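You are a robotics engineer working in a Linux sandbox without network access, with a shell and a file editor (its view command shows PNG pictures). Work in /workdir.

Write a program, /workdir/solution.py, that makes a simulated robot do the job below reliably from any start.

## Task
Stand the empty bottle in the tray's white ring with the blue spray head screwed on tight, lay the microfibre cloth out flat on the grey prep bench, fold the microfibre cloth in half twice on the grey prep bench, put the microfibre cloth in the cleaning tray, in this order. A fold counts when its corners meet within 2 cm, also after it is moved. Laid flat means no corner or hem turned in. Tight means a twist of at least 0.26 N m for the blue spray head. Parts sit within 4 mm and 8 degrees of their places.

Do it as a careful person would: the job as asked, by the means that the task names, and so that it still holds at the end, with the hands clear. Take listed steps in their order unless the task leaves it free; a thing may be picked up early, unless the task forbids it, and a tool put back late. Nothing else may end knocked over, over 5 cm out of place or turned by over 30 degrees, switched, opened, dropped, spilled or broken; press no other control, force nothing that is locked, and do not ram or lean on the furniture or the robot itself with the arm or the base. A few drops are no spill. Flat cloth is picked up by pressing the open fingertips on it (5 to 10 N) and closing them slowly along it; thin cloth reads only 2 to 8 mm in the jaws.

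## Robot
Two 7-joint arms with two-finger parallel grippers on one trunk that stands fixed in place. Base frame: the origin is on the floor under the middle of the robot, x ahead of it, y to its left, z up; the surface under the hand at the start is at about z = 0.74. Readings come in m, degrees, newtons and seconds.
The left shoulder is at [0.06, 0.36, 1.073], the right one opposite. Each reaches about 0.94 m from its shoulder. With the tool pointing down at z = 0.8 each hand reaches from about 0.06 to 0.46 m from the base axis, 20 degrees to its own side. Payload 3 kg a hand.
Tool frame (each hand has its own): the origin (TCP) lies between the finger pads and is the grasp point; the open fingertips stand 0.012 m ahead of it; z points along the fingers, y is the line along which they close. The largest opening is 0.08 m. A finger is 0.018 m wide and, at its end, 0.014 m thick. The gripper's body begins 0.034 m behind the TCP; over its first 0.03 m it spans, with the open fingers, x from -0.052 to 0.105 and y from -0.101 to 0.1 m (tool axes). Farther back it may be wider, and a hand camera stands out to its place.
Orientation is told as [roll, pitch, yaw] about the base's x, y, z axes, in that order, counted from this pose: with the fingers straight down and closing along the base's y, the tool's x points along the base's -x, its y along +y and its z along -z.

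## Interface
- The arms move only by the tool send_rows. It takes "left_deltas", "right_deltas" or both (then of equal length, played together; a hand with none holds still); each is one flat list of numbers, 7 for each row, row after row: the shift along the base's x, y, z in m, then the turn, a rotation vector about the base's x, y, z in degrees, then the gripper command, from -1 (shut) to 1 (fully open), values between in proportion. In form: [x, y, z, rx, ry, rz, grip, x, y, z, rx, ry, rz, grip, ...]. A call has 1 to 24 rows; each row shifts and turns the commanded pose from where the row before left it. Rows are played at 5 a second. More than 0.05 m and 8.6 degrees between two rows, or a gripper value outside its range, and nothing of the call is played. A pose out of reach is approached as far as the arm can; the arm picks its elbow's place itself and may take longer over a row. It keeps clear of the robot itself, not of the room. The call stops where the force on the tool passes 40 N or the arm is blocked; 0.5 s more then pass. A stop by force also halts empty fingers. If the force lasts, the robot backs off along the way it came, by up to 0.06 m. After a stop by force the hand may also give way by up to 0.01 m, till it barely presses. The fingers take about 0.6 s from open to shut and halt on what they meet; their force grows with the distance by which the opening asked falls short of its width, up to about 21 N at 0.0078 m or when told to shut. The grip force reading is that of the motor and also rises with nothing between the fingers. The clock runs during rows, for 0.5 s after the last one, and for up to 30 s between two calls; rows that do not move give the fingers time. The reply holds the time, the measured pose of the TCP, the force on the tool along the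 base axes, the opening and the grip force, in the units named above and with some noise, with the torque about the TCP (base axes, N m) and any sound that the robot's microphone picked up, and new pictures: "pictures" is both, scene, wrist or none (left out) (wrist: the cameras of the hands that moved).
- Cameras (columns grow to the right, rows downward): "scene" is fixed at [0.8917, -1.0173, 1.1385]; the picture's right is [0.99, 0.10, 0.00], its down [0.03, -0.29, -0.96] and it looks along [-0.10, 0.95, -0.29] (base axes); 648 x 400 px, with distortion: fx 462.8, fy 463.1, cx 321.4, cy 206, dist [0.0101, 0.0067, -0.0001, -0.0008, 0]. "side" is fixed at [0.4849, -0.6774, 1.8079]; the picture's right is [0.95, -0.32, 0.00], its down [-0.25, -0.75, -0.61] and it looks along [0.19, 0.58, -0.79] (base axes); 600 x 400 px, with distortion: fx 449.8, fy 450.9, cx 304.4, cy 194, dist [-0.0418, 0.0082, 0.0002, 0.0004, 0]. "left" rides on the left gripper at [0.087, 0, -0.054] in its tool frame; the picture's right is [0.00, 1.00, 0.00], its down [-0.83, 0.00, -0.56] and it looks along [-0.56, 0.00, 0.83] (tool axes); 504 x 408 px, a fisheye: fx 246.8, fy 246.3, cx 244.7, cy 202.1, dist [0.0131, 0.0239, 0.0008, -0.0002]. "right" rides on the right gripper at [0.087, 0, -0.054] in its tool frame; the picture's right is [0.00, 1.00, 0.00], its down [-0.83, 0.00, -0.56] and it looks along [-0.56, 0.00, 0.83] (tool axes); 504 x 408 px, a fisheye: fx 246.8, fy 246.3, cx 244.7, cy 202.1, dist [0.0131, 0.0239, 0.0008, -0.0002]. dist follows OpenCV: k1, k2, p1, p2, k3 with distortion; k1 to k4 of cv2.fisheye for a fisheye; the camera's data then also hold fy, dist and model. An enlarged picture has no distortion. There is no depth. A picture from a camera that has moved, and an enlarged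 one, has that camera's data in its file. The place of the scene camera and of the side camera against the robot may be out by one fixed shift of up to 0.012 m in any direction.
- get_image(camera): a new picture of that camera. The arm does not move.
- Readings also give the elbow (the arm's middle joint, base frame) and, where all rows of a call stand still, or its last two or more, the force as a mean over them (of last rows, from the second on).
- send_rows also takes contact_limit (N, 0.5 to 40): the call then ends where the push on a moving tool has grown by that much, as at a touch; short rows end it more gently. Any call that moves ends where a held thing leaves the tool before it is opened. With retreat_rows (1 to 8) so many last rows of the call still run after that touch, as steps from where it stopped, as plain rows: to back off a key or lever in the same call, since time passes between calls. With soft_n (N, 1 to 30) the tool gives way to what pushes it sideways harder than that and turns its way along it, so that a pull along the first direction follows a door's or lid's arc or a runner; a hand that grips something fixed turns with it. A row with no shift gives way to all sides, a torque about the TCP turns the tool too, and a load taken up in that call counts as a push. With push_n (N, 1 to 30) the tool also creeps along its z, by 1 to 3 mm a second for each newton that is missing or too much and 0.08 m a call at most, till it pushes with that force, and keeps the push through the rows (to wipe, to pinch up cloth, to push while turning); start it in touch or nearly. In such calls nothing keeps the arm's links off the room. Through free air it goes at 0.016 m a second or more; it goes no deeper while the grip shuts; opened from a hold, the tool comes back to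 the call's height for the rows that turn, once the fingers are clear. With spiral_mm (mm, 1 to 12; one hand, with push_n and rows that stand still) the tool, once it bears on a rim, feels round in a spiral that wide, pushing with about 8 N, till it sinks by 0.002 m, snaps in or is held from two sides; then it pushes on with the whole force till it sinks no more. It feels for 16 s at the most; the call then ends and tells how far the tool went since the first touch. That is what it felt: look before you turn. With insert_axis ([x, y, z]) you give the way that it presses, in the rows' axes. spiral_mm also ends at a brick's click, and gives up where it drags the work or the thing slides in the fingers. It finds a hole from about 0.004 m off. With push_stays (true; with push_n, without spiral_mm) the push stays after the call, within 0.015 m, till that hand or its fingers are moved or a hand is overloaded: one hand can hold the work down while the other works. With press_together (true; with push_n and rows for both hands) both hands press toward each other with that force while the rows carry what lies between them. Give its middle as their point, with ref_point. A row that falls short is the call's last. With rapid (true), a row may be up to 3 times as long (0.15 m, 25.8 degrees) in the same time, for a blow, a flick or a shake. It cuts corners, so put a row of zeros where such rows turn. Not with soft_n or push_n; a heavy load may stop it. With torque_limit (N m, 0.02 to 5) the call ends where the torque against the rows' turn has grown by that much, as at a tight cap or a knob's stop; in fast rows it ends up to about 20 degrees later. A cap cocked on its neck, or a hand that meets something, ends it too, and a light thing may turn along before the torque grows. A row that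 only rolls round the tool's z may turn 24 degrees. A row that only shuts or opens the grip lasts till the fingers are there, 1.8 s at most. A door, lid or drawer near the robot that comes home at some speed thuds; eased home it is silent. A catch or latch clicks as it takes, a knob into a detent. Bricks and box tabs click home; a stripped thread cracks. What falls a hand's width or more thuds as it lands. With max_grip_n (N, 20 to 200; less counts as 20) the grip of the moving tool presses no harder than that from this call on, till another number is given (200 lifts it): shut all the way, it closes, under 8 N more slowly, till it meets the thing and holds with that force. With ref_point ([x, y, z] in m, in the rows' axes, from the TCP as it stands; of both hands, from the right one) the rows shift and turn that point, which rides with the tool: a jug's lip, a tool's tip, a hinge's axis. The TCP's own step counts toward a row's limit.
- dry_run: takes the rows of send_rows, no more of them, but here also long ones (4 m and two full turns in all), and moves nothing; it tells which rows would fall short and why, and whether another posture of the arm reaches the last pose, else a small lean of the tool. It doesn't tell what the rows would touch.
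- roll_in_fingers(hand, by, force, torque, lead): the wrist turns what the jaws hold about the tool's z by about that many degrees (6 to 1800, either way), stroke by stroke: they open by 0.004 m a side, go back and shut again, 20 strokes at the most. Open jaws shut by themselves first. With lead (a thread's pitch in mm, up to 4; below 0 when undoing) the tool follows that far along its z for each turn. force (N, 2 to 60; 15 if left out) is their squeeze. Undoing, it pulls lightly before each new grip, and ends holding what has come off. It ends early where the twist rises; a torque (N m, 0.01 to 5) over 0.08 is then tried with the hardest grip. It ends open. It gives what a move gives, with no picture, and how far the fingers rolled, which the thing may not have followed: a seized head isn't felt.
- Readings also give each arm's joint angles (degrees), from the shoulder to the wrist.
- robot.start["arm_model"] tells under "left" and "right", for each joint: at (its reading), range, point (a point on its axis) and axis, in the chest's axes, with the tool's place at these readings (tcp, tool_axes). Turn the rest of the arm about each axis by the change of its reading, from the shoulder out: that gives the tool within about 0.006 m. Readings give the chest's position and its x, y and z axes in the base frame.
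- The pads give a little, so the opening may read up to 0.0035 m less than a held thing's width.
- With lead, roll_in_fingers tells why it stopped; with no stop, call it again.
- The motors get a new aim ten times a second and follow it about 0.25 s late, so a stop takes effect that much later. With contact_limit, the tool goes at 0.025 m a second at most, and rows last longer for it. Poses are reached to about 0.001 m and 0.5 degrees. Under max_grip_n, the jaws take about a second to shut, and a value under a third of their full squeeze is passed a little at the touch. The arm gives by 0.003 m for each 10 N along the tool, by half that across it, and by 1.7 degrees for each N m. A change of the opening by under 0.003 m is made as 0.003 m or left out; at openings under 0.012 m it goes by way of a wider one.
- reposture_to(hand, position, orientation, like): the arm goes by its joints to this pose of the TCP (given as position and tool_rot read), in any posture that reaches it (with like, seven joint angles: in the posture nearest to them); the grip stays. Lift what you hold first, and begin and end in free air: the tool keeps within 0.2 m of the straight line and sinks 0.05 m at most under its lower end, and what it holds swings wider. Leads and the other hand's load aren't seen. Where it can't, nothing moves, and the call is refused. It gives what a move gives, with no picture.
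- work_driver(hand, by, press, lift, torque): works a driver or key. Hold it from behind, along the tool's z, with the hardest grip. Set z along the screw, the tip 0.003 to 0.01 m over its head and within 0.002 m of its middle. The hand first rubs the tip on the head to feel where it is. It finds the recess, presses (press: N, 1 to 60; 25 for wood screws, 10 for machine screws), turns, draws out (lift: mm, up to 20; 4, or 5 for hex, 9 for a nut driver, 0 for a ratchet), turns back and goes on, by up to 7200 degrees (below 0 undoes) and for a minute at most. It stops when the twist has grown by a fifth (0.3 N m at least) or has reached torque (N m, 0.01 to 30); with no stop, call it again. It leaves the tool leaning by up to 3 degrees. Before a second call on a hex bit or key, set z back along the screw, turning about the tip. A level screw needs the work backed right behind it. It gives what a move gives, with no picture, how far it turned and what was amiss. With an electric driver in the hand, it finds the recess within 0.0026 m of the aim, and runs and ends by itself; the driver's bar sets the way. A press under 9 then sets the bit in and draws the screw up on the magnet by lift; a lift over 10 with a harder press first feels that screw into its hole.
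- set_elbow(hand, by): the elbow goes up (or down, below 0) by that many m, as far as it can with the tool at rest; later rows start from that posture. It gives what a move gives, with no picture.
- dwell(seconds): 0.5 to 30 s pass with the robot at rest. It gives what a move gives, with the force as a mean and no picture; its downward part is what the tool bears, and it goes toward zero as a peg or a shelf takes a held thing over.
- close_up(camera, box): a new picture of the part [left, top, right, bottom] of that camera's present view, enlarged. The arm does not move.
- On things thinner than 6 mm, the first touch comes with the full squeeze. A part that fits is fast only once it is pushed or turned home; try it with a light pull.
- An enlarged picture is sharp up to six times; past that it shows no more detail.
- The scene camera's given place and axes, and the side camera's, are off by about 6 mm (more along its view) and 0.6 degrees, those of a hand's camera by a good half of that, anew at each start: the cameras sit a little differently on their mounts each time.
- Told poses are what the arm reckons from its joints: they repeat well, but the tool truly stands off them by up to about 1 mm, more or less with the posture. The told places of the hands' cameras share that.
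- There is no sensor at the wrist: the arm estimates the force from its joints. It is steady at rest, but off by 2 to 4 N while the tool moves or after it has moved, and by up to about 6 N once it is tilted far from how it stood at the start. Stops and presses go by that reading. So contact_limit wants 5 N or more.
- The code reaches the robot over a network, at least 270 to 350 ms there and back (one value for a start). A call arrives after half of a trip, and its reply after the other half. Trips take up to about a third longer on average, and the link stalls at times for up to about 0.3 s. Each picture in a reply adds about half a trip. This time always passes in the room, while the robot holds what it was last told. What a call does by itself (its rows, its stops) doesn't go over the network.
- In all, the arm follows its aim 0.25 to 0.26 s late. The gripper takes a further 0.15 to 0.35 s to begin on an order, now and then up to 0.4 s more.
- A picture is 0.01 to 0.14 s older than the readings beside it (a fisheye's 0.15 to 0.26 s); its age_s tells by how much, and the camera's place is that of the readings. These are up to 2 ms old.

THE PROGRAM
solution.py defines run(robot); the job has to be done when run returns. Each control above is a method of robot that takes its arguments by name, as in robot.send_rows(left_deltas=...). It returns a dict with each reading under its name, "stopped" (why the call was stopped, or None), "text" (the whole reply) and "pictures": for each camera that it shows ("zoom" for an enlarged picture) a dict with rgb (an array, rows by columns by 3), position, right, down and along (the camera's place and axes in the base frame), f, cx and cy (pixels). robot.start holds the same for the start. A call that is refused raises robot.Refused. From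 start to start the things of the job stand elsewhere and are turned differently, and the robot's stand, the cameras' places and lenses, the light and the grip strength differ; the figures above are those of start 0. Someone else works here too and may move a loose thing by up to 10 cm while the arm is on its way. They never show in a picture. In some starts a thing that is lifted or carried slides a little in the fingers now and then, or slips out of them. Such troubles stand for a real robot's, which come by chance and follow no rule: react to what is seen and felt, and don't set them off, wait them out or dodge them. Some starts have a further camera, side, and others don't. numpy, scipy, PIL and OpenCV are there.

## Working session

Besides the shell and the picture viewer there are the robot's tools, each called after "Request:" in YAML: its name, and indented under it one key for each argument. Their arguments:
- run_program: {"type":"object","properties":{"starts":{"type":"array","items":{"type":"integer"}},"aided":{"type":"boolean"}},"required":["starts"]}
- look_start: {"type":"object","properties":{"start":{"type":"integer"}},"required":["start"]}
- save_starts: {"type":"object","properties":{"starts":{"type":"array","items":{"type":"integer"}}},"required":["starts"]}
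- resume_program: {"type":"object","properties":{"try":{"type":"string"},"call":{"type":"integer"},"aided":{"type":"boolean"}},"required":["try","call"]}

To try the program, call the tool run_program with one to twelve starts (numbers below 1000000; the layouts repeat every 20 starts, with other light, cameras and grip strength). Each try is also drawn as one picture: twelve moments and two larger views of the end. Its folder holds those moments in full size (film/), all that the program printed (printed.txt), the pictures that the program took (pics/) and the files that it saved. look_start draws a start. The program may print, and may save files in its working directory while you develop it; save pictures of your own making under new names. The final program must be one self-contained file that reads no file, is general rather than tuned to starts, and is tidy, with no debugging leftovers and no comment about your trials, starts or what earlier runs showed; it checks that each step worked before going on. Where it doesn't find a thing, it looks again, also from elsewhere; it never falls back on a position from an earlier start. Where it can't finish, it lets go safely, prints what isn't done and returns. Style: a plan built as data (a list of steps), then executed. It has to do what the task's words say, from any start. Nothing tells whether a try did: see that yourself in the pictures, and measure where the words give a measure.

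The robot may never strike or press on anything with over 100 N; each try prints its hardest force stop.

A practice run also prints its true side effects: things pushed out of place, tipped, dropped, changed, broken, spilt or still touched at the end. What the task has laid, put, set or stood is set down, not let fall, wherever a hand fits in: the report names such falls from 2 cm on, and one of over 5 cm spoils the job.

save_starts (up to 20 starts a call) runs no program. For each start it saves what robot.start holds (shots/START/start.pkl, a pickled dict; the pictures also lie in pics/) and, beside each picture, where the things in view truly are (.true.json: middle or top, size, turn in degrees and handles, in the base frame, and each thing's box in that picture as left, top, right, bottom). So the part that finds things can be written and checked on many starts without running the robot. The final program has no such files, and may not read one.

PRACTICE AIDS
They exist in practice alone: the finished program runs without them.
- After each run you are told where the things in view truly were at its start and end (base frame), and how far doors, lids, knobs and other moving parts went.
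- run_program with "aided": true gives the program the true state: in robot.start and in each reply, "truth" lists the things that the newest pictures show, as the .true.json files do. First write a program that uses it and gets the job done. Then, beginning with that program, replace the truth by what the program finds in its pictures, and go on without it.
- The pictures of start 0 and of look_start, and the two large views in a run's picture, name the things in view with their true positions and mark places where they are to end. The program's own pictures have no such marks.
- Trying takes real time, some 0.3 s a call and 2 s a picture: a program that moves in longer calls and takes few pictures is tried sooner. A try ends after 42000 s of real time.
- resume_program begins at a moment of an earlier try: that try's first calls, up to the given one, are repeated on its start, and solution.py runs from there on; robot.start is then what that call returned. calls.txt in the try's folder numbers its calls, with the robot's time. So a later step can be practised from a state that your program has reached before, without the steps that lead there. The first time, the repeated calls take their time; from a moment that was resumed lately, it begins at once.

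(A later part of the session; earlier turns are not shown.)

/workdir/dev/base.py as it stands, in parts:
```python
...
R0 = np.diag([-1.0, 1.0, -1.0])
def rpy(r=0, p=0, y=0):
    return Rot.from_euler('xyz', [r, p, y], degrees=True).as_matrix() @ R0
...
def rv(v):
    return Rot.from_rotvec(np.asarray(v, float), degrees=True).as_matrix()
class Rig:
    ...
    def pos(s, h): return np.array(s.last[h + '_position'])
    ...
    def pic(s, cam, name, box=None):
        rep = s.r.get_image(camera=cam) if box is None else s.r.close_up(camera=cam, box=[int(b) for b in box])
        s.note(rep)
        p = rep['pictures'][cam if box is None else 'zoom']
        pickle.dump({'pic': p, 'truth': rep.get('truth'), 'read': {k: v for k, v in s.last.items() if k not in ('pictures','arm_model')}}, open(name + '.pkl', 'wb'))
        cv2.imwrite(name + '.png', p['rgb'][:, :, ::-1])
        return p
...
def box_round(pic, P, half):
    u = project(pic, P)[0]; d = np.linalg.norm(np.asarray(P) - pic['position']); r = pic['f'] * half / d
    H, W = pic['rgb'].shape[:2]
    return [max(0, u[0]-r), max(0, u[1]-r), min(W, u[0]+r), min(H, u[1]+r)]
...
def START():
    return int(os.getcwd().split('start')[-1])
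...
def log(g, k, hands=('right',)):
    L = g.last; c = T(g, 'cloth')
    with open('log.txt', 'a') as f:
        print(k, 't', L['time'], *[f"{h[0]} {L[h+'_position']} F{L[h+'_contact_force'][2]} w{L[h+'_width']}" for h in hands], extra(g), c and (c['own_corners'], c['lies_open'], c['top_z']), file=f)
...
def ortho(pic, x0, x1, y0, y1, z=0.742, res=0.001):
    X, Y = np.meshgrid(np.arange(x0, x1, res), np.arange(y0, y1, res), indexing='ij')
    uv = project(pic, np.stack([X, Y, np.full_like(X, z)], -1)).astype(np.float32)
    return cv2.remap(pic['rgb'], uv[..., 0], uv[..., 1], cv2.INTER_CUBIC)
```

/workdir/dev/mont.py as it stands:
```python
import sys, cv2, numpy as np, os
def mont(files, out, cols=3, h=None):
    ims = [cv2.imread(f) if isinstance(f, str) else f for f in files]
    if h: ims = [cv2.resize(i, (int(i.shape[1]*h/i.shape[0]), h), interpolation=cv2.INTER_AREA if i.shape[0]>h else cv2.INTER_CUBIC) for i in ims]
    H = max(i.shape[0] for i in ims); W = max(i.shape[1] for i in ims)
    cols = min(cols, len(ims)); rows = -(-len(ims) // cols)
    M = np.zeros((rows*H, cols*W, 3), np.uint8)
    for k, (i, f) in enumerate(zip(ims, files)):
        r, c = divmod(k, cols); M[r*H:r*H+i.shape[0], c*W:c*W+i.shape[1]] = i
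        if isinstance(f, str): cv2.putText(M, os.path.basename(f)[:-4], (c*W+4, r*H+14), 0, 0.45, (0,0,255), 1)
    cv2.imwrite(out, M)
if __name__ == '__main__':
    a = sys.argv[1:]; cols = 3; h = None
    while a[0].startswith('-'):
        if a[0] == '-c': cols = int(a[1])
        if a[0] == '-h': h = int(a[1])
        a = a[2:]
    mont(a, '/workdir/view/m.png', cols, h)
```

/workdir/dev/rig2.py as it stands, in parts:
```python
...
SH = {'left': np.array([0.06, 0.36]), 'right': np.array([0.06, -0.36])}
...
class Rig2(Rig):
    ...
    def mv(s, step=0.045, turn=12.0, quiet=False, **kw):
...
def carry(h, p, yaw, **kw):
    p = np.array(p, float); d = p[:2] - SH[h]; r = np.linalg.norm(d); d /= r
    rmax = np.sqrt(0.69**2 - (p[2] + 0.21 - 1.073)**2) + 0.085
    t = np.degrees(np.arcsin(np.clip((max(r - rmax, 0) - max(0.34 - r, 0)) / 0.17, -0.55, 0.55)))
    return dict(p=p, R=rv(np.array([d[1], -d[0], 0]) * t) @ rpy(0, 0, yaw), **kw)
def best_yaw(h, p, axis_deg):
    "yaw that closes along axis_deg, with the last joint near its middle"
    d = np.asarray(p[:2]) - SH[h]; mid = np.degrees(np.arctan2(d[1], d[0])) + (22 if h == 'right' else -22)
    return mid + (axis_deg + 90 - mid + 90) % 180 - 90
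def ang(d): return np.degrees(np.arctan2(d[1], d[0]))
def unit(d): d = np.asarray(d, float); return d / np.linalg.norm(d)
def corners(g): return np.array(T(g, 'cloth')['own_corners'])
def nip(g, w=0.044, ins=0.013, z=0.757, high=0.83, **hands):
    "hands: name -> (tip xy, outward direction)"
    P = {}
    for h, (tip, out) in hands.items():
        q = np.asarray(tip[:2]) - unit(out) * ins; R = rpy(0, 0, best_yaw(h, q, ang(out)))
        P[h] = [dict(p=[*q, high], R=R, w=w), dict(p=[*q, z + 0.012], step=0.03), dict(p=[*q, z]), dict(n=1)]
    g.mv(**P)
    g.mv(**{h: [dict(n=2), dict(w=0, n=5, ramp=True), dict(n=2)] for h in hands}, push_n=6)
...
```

```bash
cd /workdir; cat runs/011_start5/log.txt; cat runs/011_start11/log.txt; python3 dev/mont.py -c 3 -h 400 runs/011_start5/{kite_o,tent_o,flat_o,diag,hang,flat}.png
```

```text
A t 17.1 r [0.3361, -0.0495, 0.7546] F8.5 w0.0026 [] ([[0.333, -0.049, 0.753], [0.356, -0.179, 0.742], [0.343, -0.119, 0.781], [0.461, -0.045, 0.742]], 0.3, 0.817)
kite t 28.0 l [0.3782, -0.0284, 1.0089] F-0.9 w0.0801 r [0.3791, -0.3707, 0.7726] F0.1 w0.0026 ['taken'] ([[0.376, -0.37, 0.771], [0.267, -0.083, 0.748], [0.472, 0.018, 0.762], [0.329, -0.187, 0.742]], 0.55, 0.771)
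C t 34.2 l [0.4695, 0.0046, 0.7588] F6.1 w0.0075 r [0.3792, -0.37, 0.7726] F0.8 w0.0026 [] ([[0.376, -0.37, 0.771], [0.272, -0.079, 0.748], [0.472, 0.007, 0.747], [0.331, -0.187, 0.742]], 0.56, 0.771)
diag t 39.0 l [0.6599, 0.3539, 1.0165] F-0.2 w0.0043 r [0.66, -0.0334, 1.0178] F-0.4 w0.0024 ['taken'] ([[0.66, -0.037, 1.016], [0.662, 0.219, 0.817], [0.66, 0.352, 1.006], [0.694, 0.111, 0.83]], 0.22, 1.016)
tent t 47.1 l [0.4581, 0.1633, 1.0061] F-0.2 w0.0796 r [0.3598, -0.033, 0.7678] F0.0 w0.0024 ['taken'] ([[0.36, -0.037, 0.766], [0.541, 0.221, 0.742], [0.358, 0.37, 0.759], [0.532, 0.106, 0.75]], 0.57, 0.769)
D t 53.6 l [0.5182, 0.1085, 0.7549] F5.4 w0.0032 r [0.3597, -0.0327, 0.7679] F0.4 w0.0024 [] ([[0.36, -0.036, 0.766], [0.554, 0.214, 0.742], [0.369, 0.364, 0.758], [0.519, 0.107, 0.749]], 0.55, 0.768)
hang t 57.7 l [0.29, 0.3528, 1.1078] F-1.1 w0.0031 r [0.2889, 0.1184, 1.109] F0.3 w0.0024 ['taken'] ([[0.289, 0.115, 1.107], [0.209, 0.134, 0.842], [0.292, 0.346, 0.794], [0.287, 0.352, 1.102]], 0.13, 1.111)
down t 62.0 l [0.665, 0.3526, 0.7658] F0.4 w0.0031 r [0.664, 0.119, 0.7674] F-0.3 w0.0024 [] ([[0.665, 0.115, 0.766], [0.4, 0.1, 0.757], [0.359, 0.348, 0.748], [0.666, 0.351, 0.76]], 0.87, 0.771)
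flat t 68.5 l [0.5146, 0.2384, 1.0074] F-1.7 w0.0796 r [0.4498, -0.2501, 0.9982] F-0.3 w0.0253 ['taken'] ([[0.682, 0.111, 0.747], [0.398, 0.1, 0.757], [0.361, 0.349, 0.748], [0.693, 0.342, 0.742]], 0.9, 0.766)
A t 15.8 r [0.3367, -0.1502, 0.7551] F5.5 w0.0021 [] ([[0.338, -0.15, 0.745], [0.357, -0.279, 0.742], [0.344, -0.219, 0.781], [0.46, -0.144, 0.742]], 0.3, 0.818)
kite t 26.9 l [0.379, -0.0279, 1.009] F1.5 w0.0799 r [0.379, -0.3703, 0.7736] F0.4 w0.0021 ['taken'] ([[0.379, -0.37, 0.763], [0.393, -0.064, 0.75], [0.39, -0.046, 0.748], [0.394, -0.136, 0.768]], 0.34, 0.783)
C t 38.0 l [0.3906, -0.0596, 0.7574] F5.8 w0.008 r [0.379, -0.3701, 0.7736] F-1.2 w0.0021 [] ([[0.379, -0.37, 0.763], [0.397, -0.057, 0.745], [0.388, -0.036, 0.742], [0.396, -0.135, 0.76]], 0.33, 0.783)
   !! 39.6 stopped in row 3 (left hand): the held thing left the tool; the commanded pose is now the measured one []
```

View /workdir/view/m.png

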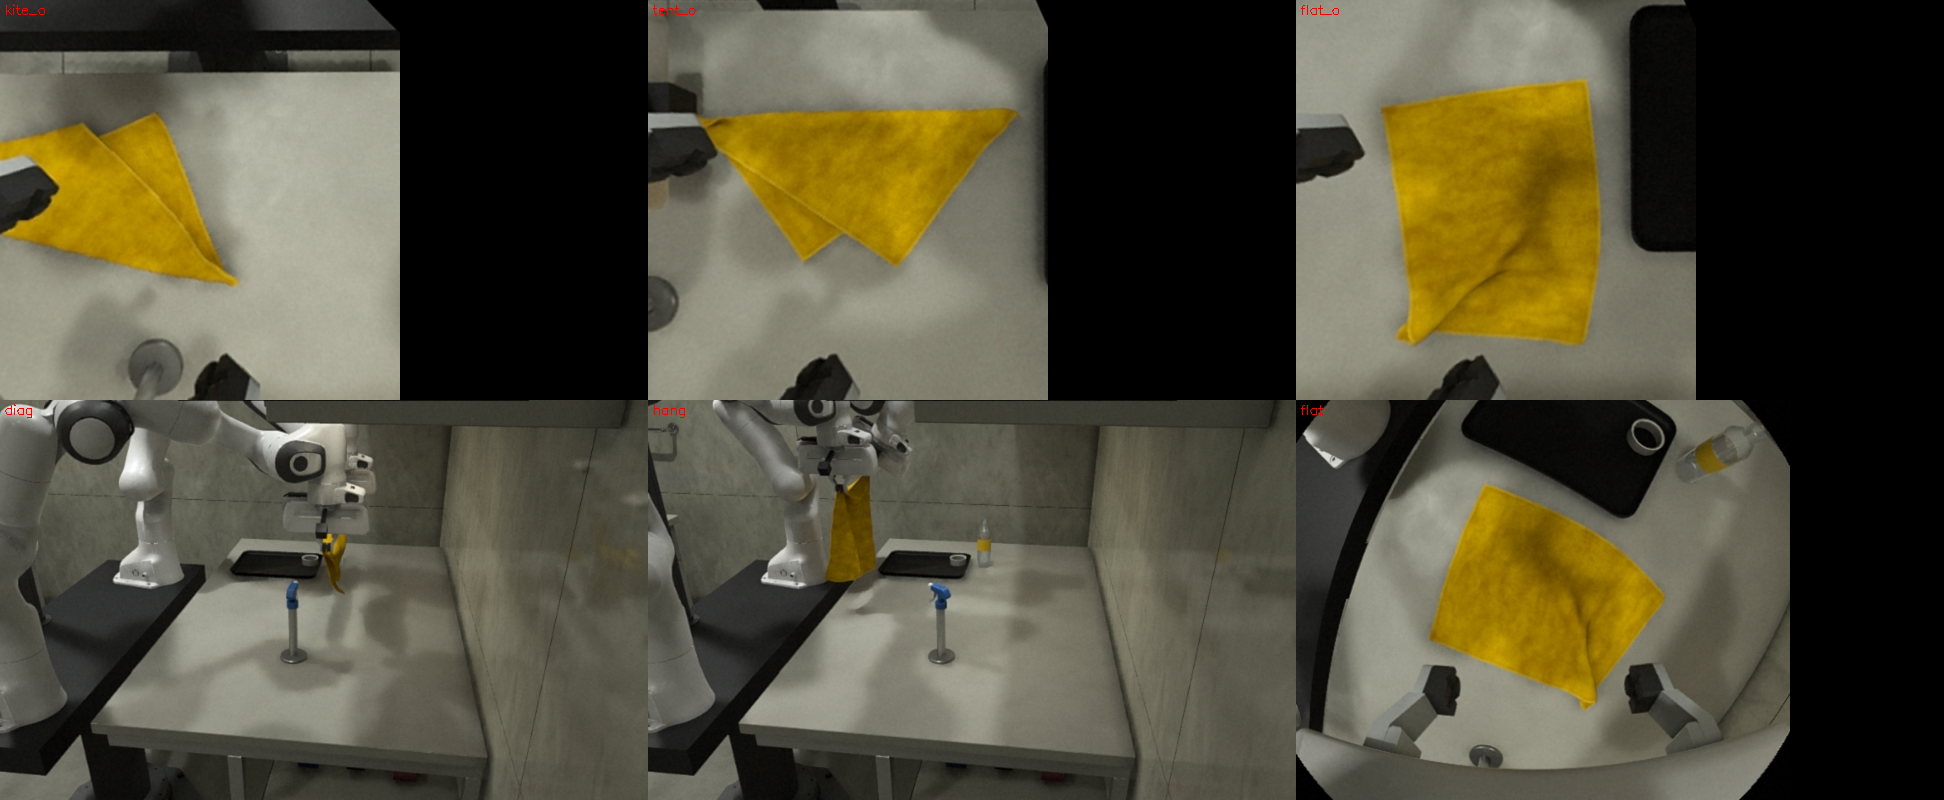

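```bash
cd /workdir; for s in 0 2 4 8 9; do cat runs/011_start$s/log.txt | cut -c1-260; done; python3 dev/mont.py -c 4 -h 380 runs/011_start{0,2,4,8,9,11}/kite_o.png runs/011_start{0,9}/diag.png
```

```text
A t 16.5 r [0.4365, -0.1001, 0.7554] F6.0 w0.0022 [] ([[0.433, -0.1, 0.753], [0.456, -0.229, 0.742], [0.443, -0.167, 0.781], [0.56, -0.094, 0.742]], 0.3, 0.818)
kite t 27.7 l [0.4485, -0.0282, 1.0091] F0.6 w0.0799 r [0.4494, -0.3703, 0.7733] F0.8 w0.0022 ['taken'] ([[0.447, -0.37, 0.77], [0.392, -0.066, 0.745], [0.519, 0.023, 0.742], [0.397, -0.21, 0.743]], 0.54, 0.77)
C t 35.2 l [0.5171, 0.0093, 0.7568] F6.2 w0.0033 r [0.4491, -0.3707, 0.7733] F-0.4 w0.0022 [] ([[0.447, -0.37, 0.77], [0.406, -0.058, 0.744], [0.521, 0.01, 0.747], [0.401, -0.211, 0.742]], 0.52, 0.77)
diag t 39.7 l [0.7097, 0.3032, 1.0172] F0.5 w0.0022 r [0.7092, -0.0831, 1.0176] F0.6 w0.0022 ['taken'] ([[0.709, -0.086, 1.014], [0.738, 0.165, 0.807], [0.709, 0.298, 1.007], [0.757, 0.073, 0.844]], 0.21, 1.014)
   !! 42.5 stopped in row 8 (right hand): the force on the tool passed its limit at 49 N (the readings are from after the stop); the commanded pose is now the measured one []
A t 15.7 r [0.487, -0.0503, 0.7545] F5.7 w0.0024 [] ([[0.484, -0.05, 0.752], [0.506, -0.179, 0.742], [0.494, -0.118, 0.781], [0.61, -0.044, 0.742]], 0.3, 0.818)
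kite t 26.9 l [0.4981, -0.0287, 1.0091] F2.1 w0.0799 r [0.4993, -0.3692, 0.7712] F-0.3 w0.0022 ['taken'] ([[0.496, -0.369, 0.768], [0.414, -0.074, 0.748], [0.626, 0.011, 0.762], [0.375, -0.199, 0.742]], 0.58, 0.771)
C t 33.4 l [0.6219, -0.0018, 0.7583] F6.1 w0.0036 r [0.499, -0.3694, 0.7713] F-1.4 w0.0022 [] ([[0.496, -0.369, 0.768], [0.428, -0.07, 0.748], [0.626, -0.003, 0.762], [0.395, -0.188, 0.742]], 0.57, 0.768)
diag t 38.3 l [0.7597, 0.3531, 1.017] F1.7 w0.0034 r [0.7599, -0.0326, 1.0159] F-1.7 w0.0022 ['taken'] ([[0.759, -0.034, 1.013], [0.744, 0.221, 0.818], [0.76, 0.351, 1.021], [0.752, 0.113, 0.823]], 0.18, 1.021)
   !! 40.8 stopped in row 6 (right hand): the force on the tool passed its limit at 50 N (the readings are from after the stop); the commanded pose is now the measured one []
A t 16.2 r [0.3865, -0.1005, 0.7552] F6.2 w0.0023 [] ([[0.385, -0.1, 0.751], [0.406, -0.229, 0.742], [0.394, -0.168, 0.781], [0.51, -0.094, 0.742]], 0.3, 0.818)
kite t 27.7 l [0.3987, -0.0285, 1.0085] F1.1 w0.0799 r [0.3994, -0.3702, 0.7735] F1.8 w0.0023 ['taken'] ([[0.398, -0.37, 0.769], [0.351, -0.065, 0.746], [0.46, 0.024, 0.742], [0.365, -0.203, 0.742]], 0.53, 0.769)
C t 34.4 l [0.4588, 0.011, 0.756] F5.9 w0.0023 r [0.3993, -0.3698, 0.7737] F1.9 w0.0023 [] ([[0.398, -0.369, 0.769], [0.357, -0.058, 0.746], [0.463, 0.014, 0.742], [0.366, -0.204, 0.743]], 0.51, 0.769)
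diag t 39.0 l [0.6599, 0.3029, 1.0175] F1.0 w0.002 r [0.6593, -0.083, 1.0186] F1.5 w0.0023 ['taken'] ([[0.659, -0.083, 1.014], [0.673, 0.175, 0.821], [0.675, 0.287, 0.998], [0.697, 0.052, 0.823]], 0.19, 1.014)
   !! 41.6 stopped in row 6 (right hand): the force on the tool passed its limit at 60 N (the readings are from after the stop); the commanded pose is now the measured one []
   !! 6.8 stopped in row 11 (left hand): the held thing left the tool; the commanded pose is now the measured one []
A t 13.2 r [0.3372, -0.0996, 0.7549] F5.9 w0.0022 [] ([[0.334, -0.099, 0.751], [0.356, -0.229, 0.742], [0.342, -0.171, 0.78], [0.46, -0.094, 0.742]], 0.3, 0.817)
kite t 24.3 l [0.3768, -0.0278, 1.0093] F-0.5 w0.0796 r [0.3787, -0.3701, 0.7733] F0.6 w0.0022 ['taken'] ([[0.376, -0.37, 0.769], [0.324, -0.072, 0.771], [0.482, 0.016, 0.761], [0.317, -0.2, 0.742]], 0.52, 0.771)
C t 35.8 l [0.4789, 0.0029, 0.7583] F6.1 w0.0042 r [0.379, -0.3703, 0.773] F-0.4 w0.0022 [] ([[0.376, -0.37, 0.769], [0.33, -0.063, 0.744], [0.48, 0.004, 0.75], [0.321, -0.203, 0.742]], 0.53, 0.769)
diag t 40.5 l [0.6594, 0.3036, 1.0181] F0.5 w0.004 r [0.6597, -0.0835, 1.0179] F-0.2 w0.0022 ['taken'] ([[0.66, -0.086, 1.014], [0.648, 0.168, 0.82], [0.661, 0.303, 1.009], [0.669, 0.059, 0.832]], 0.19, 1.016)
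   !! 43.1 stopped in row 8 (right hand): the force on the tool passed its limit at 45 N (the readings are from after the stop); the commanded pose is now the measured one []
A t 16.1 r [0.337, -0.15, 0.7548] F6.3 w0.0023 [] ([[0.335, -0.15, 0.755], [0.356, -0.279, 0.742], [0.344, -0.219, 0.781], [0.46, -0.144, 0.742]], 0.3, 0.818)
kite t 28.3 l [0.3781, -0.0283, 1.0087] F1.0 w0.08 r [0.3797, -0.3688, 0.7739] F0.9 w0.0023 ['taken'] ([[0.378, -0.369, 0.774], [0.184, -0.129, 0.743], [0.384, 0.026, 0.749], [0.575, -0.247, 0.746]], 0.98, 0.774)
C t 35.9 l [0.3834, 0.0125, 0.7551] F6.7 w0.0023 r [0.3796, -0.3685, 0.7741] F0.7 w0.0023 [] ([[0.378, -0.369, 0.774], [0.191, -0.123, 0.749], [0.385, 0.013, 0.751], [0.57, -0.234, 0.746]], 0.93, 0.774)
diag t 40.1 l [0.6598, 0.2528, 1.0178] F1.8 w0.0022 r [0.6595, -0.1308, 1.0189] F0.9 w0.0022 ['taken'] ([[0.66, -0.134, 1.019], [0.611, 0.119, 0.864], [0.66, 0.252, 1.014], [0.675, 0.025, 0.835]], 0.19, 1.019)
   !! 43.0 stopped in row 8 (right hand): the force on the tool passed its limit at 60 N (the readings are from after the stop); the commanded pose is now the measured one []
```

View /workdir/view/m.png

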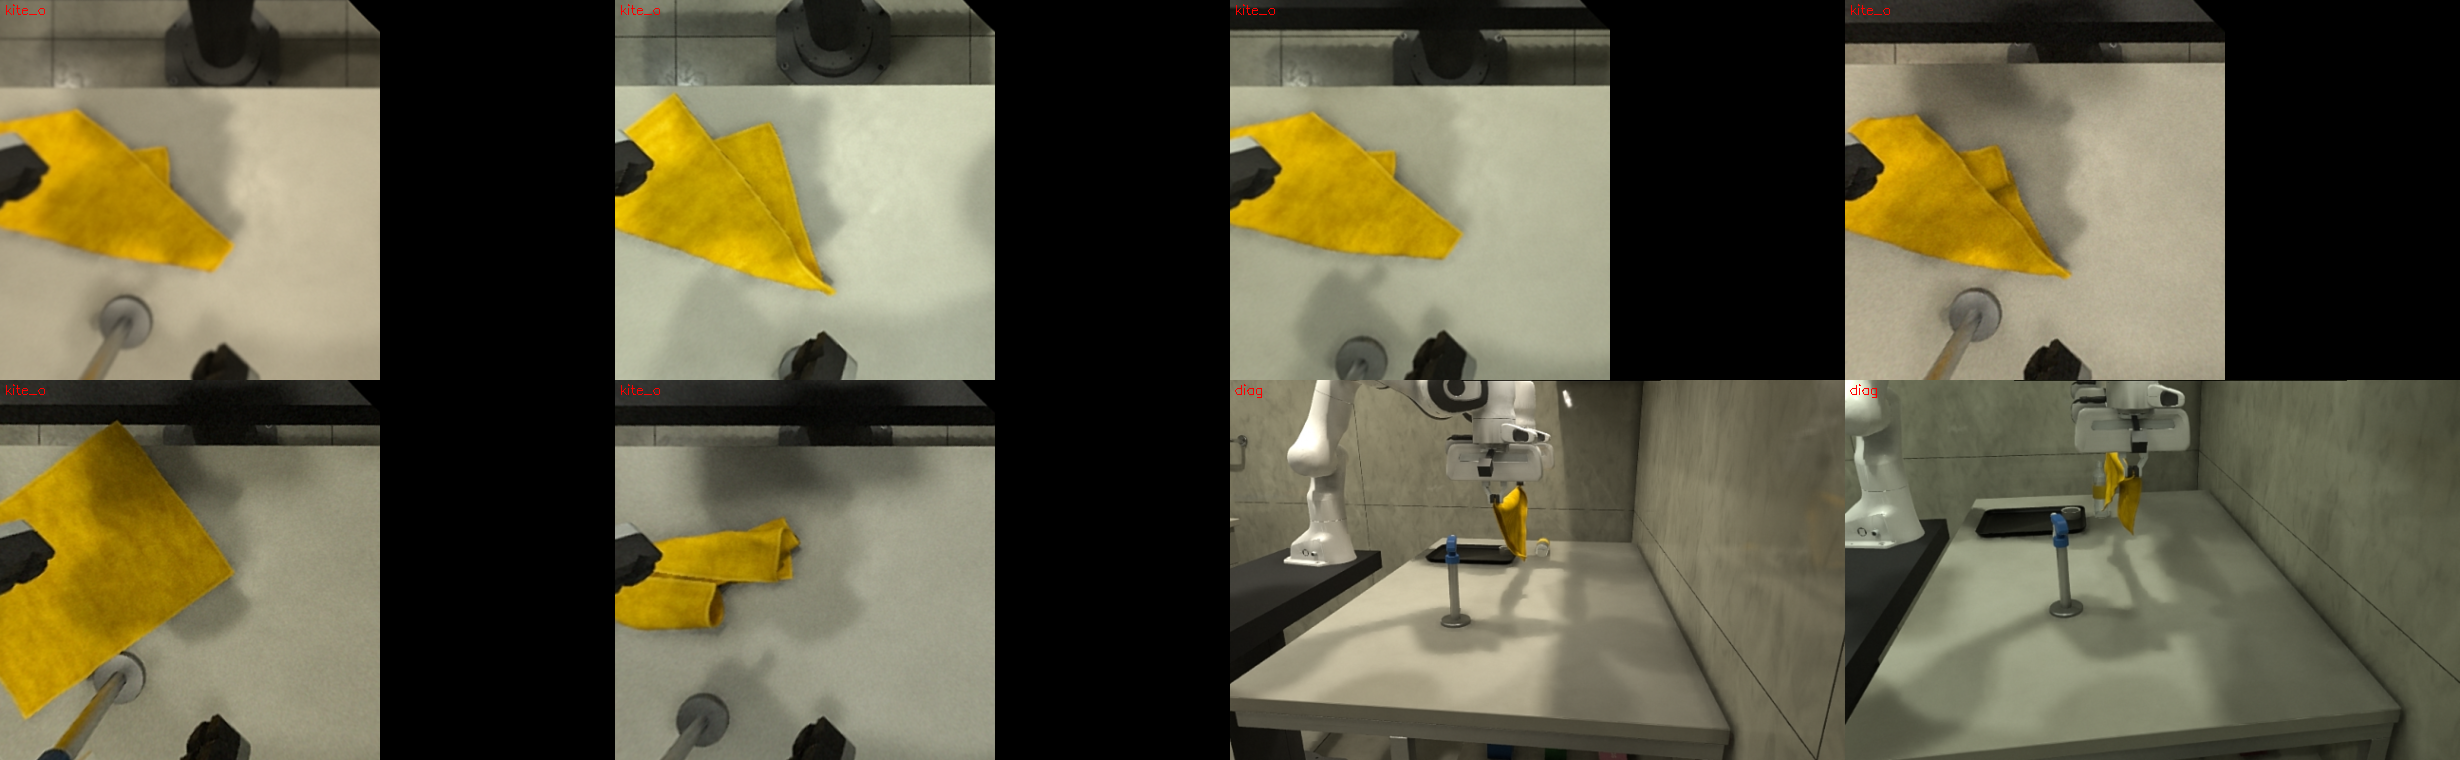

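```bash
cd /workdir; cat dev/kin.py; python3 - <<'E'
import json,glob
for s in range(20):
    T={}
    for f in glob.glob(f'shots/{s}/**/*.true.json',recursive=True):
        d=json.load(open(f))
        for t in (d if isinstance(d,list) else d.get('things',[])): T[t['name']]=t
    g=lambda n:[t for k,t in T.items() if n in k][0]
    b=g('bench')['top']; h=g('spray head')['centre']; bo=g('bottle')['centre']
    print(s,'x0 %.2f by %.2f'%(b[0]-.395,b[1]),'stand %.3f %.3f'%(h[0],h[1]-.006),'uv %.3f %.3f'%(h[0]-b[0]+.395,h[1]-.006-b[1]),'bottle',bo[:2], 'side' if glob.glob(f'shots/{s}/pics/*side.png') else '')
E
```

```text
import sys; sys.path.insert(0,'/workdir/dev')
from base import *
from scipy.optimize import least_squares
M = pickle.load(open('/workdir/shots/0/start.pkl','rb'))['arm_model']
CH = np.array([0,0,1.073])
def fk(h, q):
    m = M[h]; R = np.eye(3); t = np.zeros(3); pts = []
    for i in range(7):
        p = np.array(m['point'][i]); pts.append(R @ p + t + CH)
        Ri = rv(np.array(m['axis'][i]) / np.linalg.norm(m['axis'][i]) * (q[i] - m['at'][i]))
        t = R @ (p - Ri @ p) + t; R = R @ Ri
    return R @ m['tcp'] + t + CH, R @ np.array(m['tool_axes']).T, np.array(pts)
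def ik(h, p, R, q0, w=1e-3):
    lo, hi = np.array(M[h]['range']).T
    q0 = np.clip(q0, lo+1, hi-1)
    def f(q):
        a, b, _ = fk(h, q)
        return np.r_[(a - p) * 1000, Rot.from_matrix(b @ R.T).as_rotvec(degrees=True) * 3, w * (q - q0)]
    s = least_squares(f, q0, bounds=(lo, hi))
    return s.x, np.linalg.norm(s.fun[:6])
def frame(z, x):
    z = np.array(z, float); z /= np.linalg.norm(z); x = np.array(x, float); x -= z * (x @ z); x /= np.linalg.norm(x)
    return np.stack([x, np.cross(z, x), z], 1)
0 x0 0.32 by 0.15 stand 0.617 -0.117 uv 0.297 -0.267 bottle [0.653, -0.015] side
1 x0 0.32 by 0.15 stand 0.667 -0.095 uv 0.347 -0.245 bottle [0.632, -0.006] side
2 x0 0.37 by 0.20 stand 0.739 -0.031 uv 0.369 -0.231 bottle [0.721, 0.084] side
3 x0 0.32 by 0.20 stand 0.656 -0.034 uv 0.336 -0.234 bottle [0.663, 0.08] side
4 x0 0.27 by 0.15 stand 0.632 -0.111 uv 0.362 -0.261 bottle [0.633, 0.015] side
5 x0 0.22 by 0.20 stand 0.586 -0.087 uv 0.366 -0.287 bottle [0.541, 0.063] side
6 x0 0.22 by 0.15 stand 0.590 -0.104 uv 0.370 -0.254 bottle [0.538, -0.001] side
7 x0 0.32 by 0.25 stand 0.670 0.000 uv 0.350 -0.250 bottle [0.643, 0.117] side
8 x0 0.22 by 0.15 stand 0.542 -0.109 uv 0.322 -0.259 bottle [0.532, -0.016] side
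9 x0 0.22 by 0.10 stand 0.520 -0.126 uv 0.300 -0.226 bottle [0.56, -0.019] side
10 x0 0.27 by 0.10 stand 0.578 -0.154 uv 0.308 -0.254 bottle [0.639, -0.02] side
11 x0 0.22 by 0.10 stand 0.577 -0.166 uv 0.357 -0.266 bottle [0.552, -0.03] side
12 x0 0.22 by 0.20 stand 0.586 -0.072 uv 0.366 -0.272 bottle [0.569, 0.06] side
13 x0 0.27 by 0.10 stand 0.588 -0.136 uv 0.318 -0.236 bottle [0.588, -0.02] side
14 x0 0.22 by 0.15 stand 0.577 -0.073 uv 0.357 -0.223 bottle [0.549, 0.023] side
15 x0 0.27 by 0.10 stand 0.589 -0.136 uv 0.319 -0.236 bottle [0.637, -0.012] side
16 x0 0.22 by 0.20 stand 0.574 -0.070 uv 0.354 -0.270 bottle [0.569, 0.05] side
17 x0 0.22 by 0.10 stand 0.542 -0.160 uv 0.322 -0.260 bottle [0.569, -0.005] side
18 x0 0.22 by 0.15 stand 0.544 -0.115 uv 0.324 -0.265 bottle [0.56, 0.034] side
19 x0 0.27 by 0.25 stand 0.574 0.023 uv 0.304 -0.227 bottle [0.592, 0.142] side
```

```bash
cd /workdir; cat >> dev/rig2.py <<'E'
def park_bottle(g):
    b = np.array(T(g,'bottle')['centre']); bx, by, _ = T(g,'bench')['top']; R = rpy(0,0,-80); x = bx + 0.03
    g.mv(left=[dict(p=[b[0], b[1], 0.98], R=R, w=0.06, step=0.06), dict(n=2), dict(p=[b[0], b[1], 0.893], n=3), dict(n=1), dict(w=0)], right=dict(p=[0.42, -0.33, 1.0], step=0.06), turn=20)
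    g.mv(left=[dict(p=[b[0], b[1]+0.02, 0.897], n=2), dict(p=[x, by+0.14, 0.897]), dict(p=[x, by+0.355, 0.897]), dict(p=[x, by+0.355, 0.893], n=3), dict(w=0.06, n=4), dict(p=[x, by+0.355, 1.0], n=3)], quiet=True, step=0.04)
def above(g, h, at, name, yaw, height=0.36, pitch=17, other=None):
    R = rpy(0, 0, yaw) @ R0 @ rv([0, pitch, 0]) @ R0
    p = np.array([*at, 0.74 + height]) - R @ [0.087, 0, -0.054]
    g.mv(**{h: [dict(p=p, R=R, w=0.08, step=0.07), dict(n=1)]}, **(other or {}), turn=20)
    p = g.pic(h, name)
    cv2.imwrite(name + '_o.png', ortho(p, at[0] - 0.22, at[0] + 0.22, at[1] - 0.22, at[1] + 0.22)[:, :, ::-1]); log(g, name, ('left', 'right'))
def nip2(g, w=0.044, z=0.757, high=0.82, push=6, **hands):
    "hands: name -> (centre xy, closing axis)"
    P = {}
    for h, (q, out) in hands.items():
        R = rpy(0, 0, best_yaw(h, q, ang(out))); d = np.asarray(q) - SH[h]; r = np.linalg.norm(d)
        if r > 0.76:
            n = R[:2, 0] * np.sign(R[:2, 0] @ d); R = rv(np.array([n[1], -n[0], 0]) * min(20, (r - 0.76) / 0.21 / max(0.3, n @ d / r) * 57)) @ R
        P[h] = [dict(p=[*q, high], R=R, w=w), dict(p=[*q, z + 0.012], step=0.03), dict(p=[*q, z]), dict(n=1)]
    g.mv(**P, step=0.06)
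    g.mv(**{h: [dict(n=2), dict(w=0, n=5, ramp=True), dict(n=2)] for h in hands}, push_n=push)
E
cat > solution.py <<'E'
import sys, os, time
sys.path.insert(0, '/workdir/dev')
from rig2 import *
LR = ('left', 'right')
def run(robot):
    try: go(robot)
    except Stop as e: print('STOP', str(e)[:150])
def go(robot):
    g = Rig2(robot); S = START(); V = S // 20
    bx, by, _ = T(g,'bench')['top']; x0 = bx - 0.395; xs, ys, _ = T(g, 'spray head')['centre']; ys -= 0.006
    park_bottle(g)
    xl = max(x0 + 0.13, 0.38); y1 = min(0.17, by + 0.08); iA = 0; out = np.array([-0.03, 1.0])
    for k in range(3):
        nip(g, right=(corners(g)[iA], out), high=0.88); log(g, 'A'); q = g.pos('right')
        g.mv(right=[carry('right', [q[0], q[1], 0.80], 0, n=2), carry('right', [xl, q[1]+0.08, 1.0], 0), carry('right', [xl, y1, 1.19], 0), dict(n=2)], left=dict(p=[0.5, 0.5, 1.05], R=rpy(0,0,-30)), step=0.06)
        g.mv(right=[carry('right', [xl, y1-0.06, 1.13], 0, step=0.03), carry('right', [xl, y1-0.40, 0.82], 0), carry('right', [xl, y1-0.54, 0.775], 0)])
        above(g, 'left', [xl+0.03, y1-0.24], 'kite%d' % k, yaw=-20)
        c = corners(g); d = np.linalg.norm(c[:, :2] - c[iA, :2], axis=1); iC = int(d.argmax()); out = unit(c[iC,:2] - c[iA,:2])
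        if d.max() > 0.37: break
        g.mv(right=[dict(w=0.03, n=3), dict(p=g.pos('right') + [0, 0, 0.1])], left=dict(p=[0.5, 0.5, 1.05], R=rpy(0,0,-30)), step=0.06); iA = iC
    nip(g, left=(c[iC], out)); log(g, 'C', LR)
    iD = 3 - iA; yl = best_yaw('left', g.pos('left'), ang(out))
    def both(x, z, y, d, yaws=(-90, 90), **kw): return carry('left', [x, y + d/2, z], yaws[0], **kw), carry('right', [x, y - d/2, z], yaws[1], **kw)
    def two(*ws, **kw): g.mv(left=[w[0] for w in ws], right=[w[1] for w in ws], **kw)
    def wait(n): return {'n': n}, {'n': n}
    yt = ys + 0.15; xn = xs - 0.24; ym = (g.pos('left')[1] + g.pos('right')[1]) / 2; Y = (0 if yl > -90 else -180, 0); D = 0.38
    two(both(xl, 0.82, ym, 0.36, (yl, 0)), both(xl, 1.0, (ym + yt) / 2, D, Y), both(xn + 0.21, 0.99, yt, D, Y), wait(2), step=0.05)
    two(both(xn + 0.20, 0.95, yt, D, Y), both(xn + 0.09, 0.83, yt, D, Y), both(xn, 0.77, yt, D, Y), step=0.035)
    g.mv(left=[dict(w=0.03, n=3), dict(p=g.pos('left') + [0, 0.0, 0.08])])
    above(g, 'left', [xn + 0.12, yt], 'tent', yaw=-45)
    c = corners(g); out = unit(c[iD,:2]-c[iA,:2]) + unit(c[iD,:2]-c[iC,:2])
    nip(g, left=(c[iD], out)); log(g, 'D', LR)
    yc = min(ys + 0.275, by + 0.035); xa = max(x0 + 0.025, 0.355); xb = xa + 0.33
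    def lay(D, name):
        two(both(xa - 0.05, 1.11, yc, D), wait(3), step=0.05)
        two(both(xa - 0.035, 1.06, yc, D, step=0.03), both(xb - 0.09, 0.81, yc, D, step=0.04), both(xb - 0.02, 0.768, yc, D, step=0.03)); log(g, 'down', LR)
        g.mv(**{h: [dict(w=0.025, n=3), dict(p=g.pos(h) + [0.005, 0, 0.03]), dict(p=g.pos(h) + [-0.02, 0, 0.12])] for h in LR})
        above(g, 'left', [xa + 0.165, yc], name, yaw=-90, other=dict(right=carry('right', [0.42, -0.22, 1.02], 90, step=0.07)))
    pl, pr = g.pos('left'), g.pos('right')
    two((dict(p=pl + [-0.02, -0.01, 0.06]), dict(p=pr + [0.02, 0.01, 0.05])), both(xa + 0.03, 1.0, yc - 0.08, 0.2), step=0.05)
    lay(0.228, 'flat1')
    def sides(far):
        c = corners(g)[:, :2]; o = np.argsort(c[:, 0]); a, b = (o[2:], o[:2]) if far else (o[:2], o[2:])
        a = a[np.argsort(-c[a, 1])]; b = b[np.argsort(-c[b, 1])]; return c[a], c[b]
    def take(far, ins=0.013, side=0.012):
        a, b = sides(far); e = unit(a[0] - a[1]); n = np.array([e[1], -e[0]]) * (1 if far else -1)
        nip2(g, left=(a[0] - n*ins - e*side, n), right=(a[1] - n*ins + e*side, n)); log(g, 'take', LR)
        return a, b, e, n
    for k in range(2):
        a, b, e, n = take(False); D = np.linalg.norm(a[0] - a[1]) - 0.024; D = min(D, 0.218)
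        two(tuple(dict(p=g.pos(h) + [0.02, 0, 0.05], n=2) for h in LR), both(xa + 0.08, 1.0, yc, D), step=0.05)
        lay(D, 'flat%d' % (k + 2))
        if T(g, 'cloth')['lies_open'] > 0.96: break
    far = V % 2 == 0
    a, b, e, n = take(far); H = 0.135 if V % 4 < 2 else 0.11; path = {}
    for h, p0, p1, sg in zip(LR, a, b, (1, -1)):
        s = g.pos(h)[:2]; t = p1 + n * 0.02 - sg * e * 0.012; yaw = best_yaw(h, s, ang(n))
        path[h] = [carry(h, [*(s + (t - s) * f), 0.757 + hh], yaw) if f > 0.2 and f < 0.9 or not far and f > 0.9 else dict(p=[*(s + (t - s) * f), 0.757 + hh]) for f, hh in ((0.08, 0.035), (0.3, H * 0.8), (0.5, H), (0.7, H * 0.8), (0.92, 0.035), (1, 0.01))] + [dict(n=1)]
    g.mv(**path, step=0.035); log(g, 'f1 down', LR)
    g.mv(**{h: [dict(w=0.025, n=3), dict(p=g.pos(h) + [*(-n*0.003), 0.03]), dict(p=g.pos(h) + [0, 0, 0.12])] for h in LR})
    mid = (a.mean(0) + 3 * b.mean(0)) / 4
    above(g, 'left', mid, 'fold1', yaw=-90, height=0.28, other=dict(right=carry('right', [0.42, -0.3, 1.02], 90, step=0.07)))
    c = corners(g)[:, :2]; o = np.argsort(c[:, 1]); lo, hi = c[o[:2]].mean(0), c[o[2:]].mean(0); e = unit(hi - lo); off = (0.055, 0.075, 0.04)[V % 3]
    s = lo + n * off + e * 0.015; t = hi + n * off - e * 0.02
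    nip2(g, w=0.05, left=(s, e)); log(g, 'f2 take', LR); H = 0.095
    g.mv(left=[dict(p=[*(s + (t - s) * f), 0.757 + hh]) for f, hh in ((0.08, 0.03), (0.3, H * 0.8), (0.5, H), (0.7, H * 0.85), (0.92, 0.04), (1, 0.016))] + [dict(n=1)], step=0.03); log(g, 'f2 down', LR)
    g.mv(left=[dict(w=0.03, n=3), dict(p=g.pos('left') + [0, 0, 0.03]), dict(p=g.pos('left') + [0, 0, 0.12])])
    above(g, 'left', hi + n * 0.08 - e * 0.06, 'fold2', yaw=-45, height=0.24); g.pic('scene', 'fold2s', box_round(robot.start['pictures']['scene'], [*(hi + n * 0.08 - e * 0.06), 0.75], 0.15))
    c = corners(g)[:, :2]; s = c.mean(0) + n * off - e * 0.018
    nip2(g, w=0.06, z=0.76, left=(s, e)); log(g, 'pick', LR)
    t = np.array([x0 + 0.165 + n[0] * (off - 0.083), by + 0.355])
    g.mv(left=[dict(p=[*(s - e * 0.01), 0.80]), dict(p=[*(s - e * 0.04), 0.90]), dict(p=[t[0], s[1], 0.91]), dict(p=[t[0], t[1] - 0.115, 0.90]), dict(n=2), dict(p=[t[0], t[1] - 0.10, 0.865]), dict(p=[t[0], t[1] - 0.03, 0.795]), dict(p=[*t, 0.775]), dict(n=1)], step=0.03); log(g, 'tray down', LR)
    g.mv(left=[dict(w=0.035, n=3), dict(p=g.pos('left') + [0, 0, 0.03]), dict(p=g.pos('left') + [0, 0, 0.12])])
    above(g, 'left', [x0 + 0.17, by + 0.31], 'tray', yaw=-45, height=0.28)
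E
```

```text
(no output)
```

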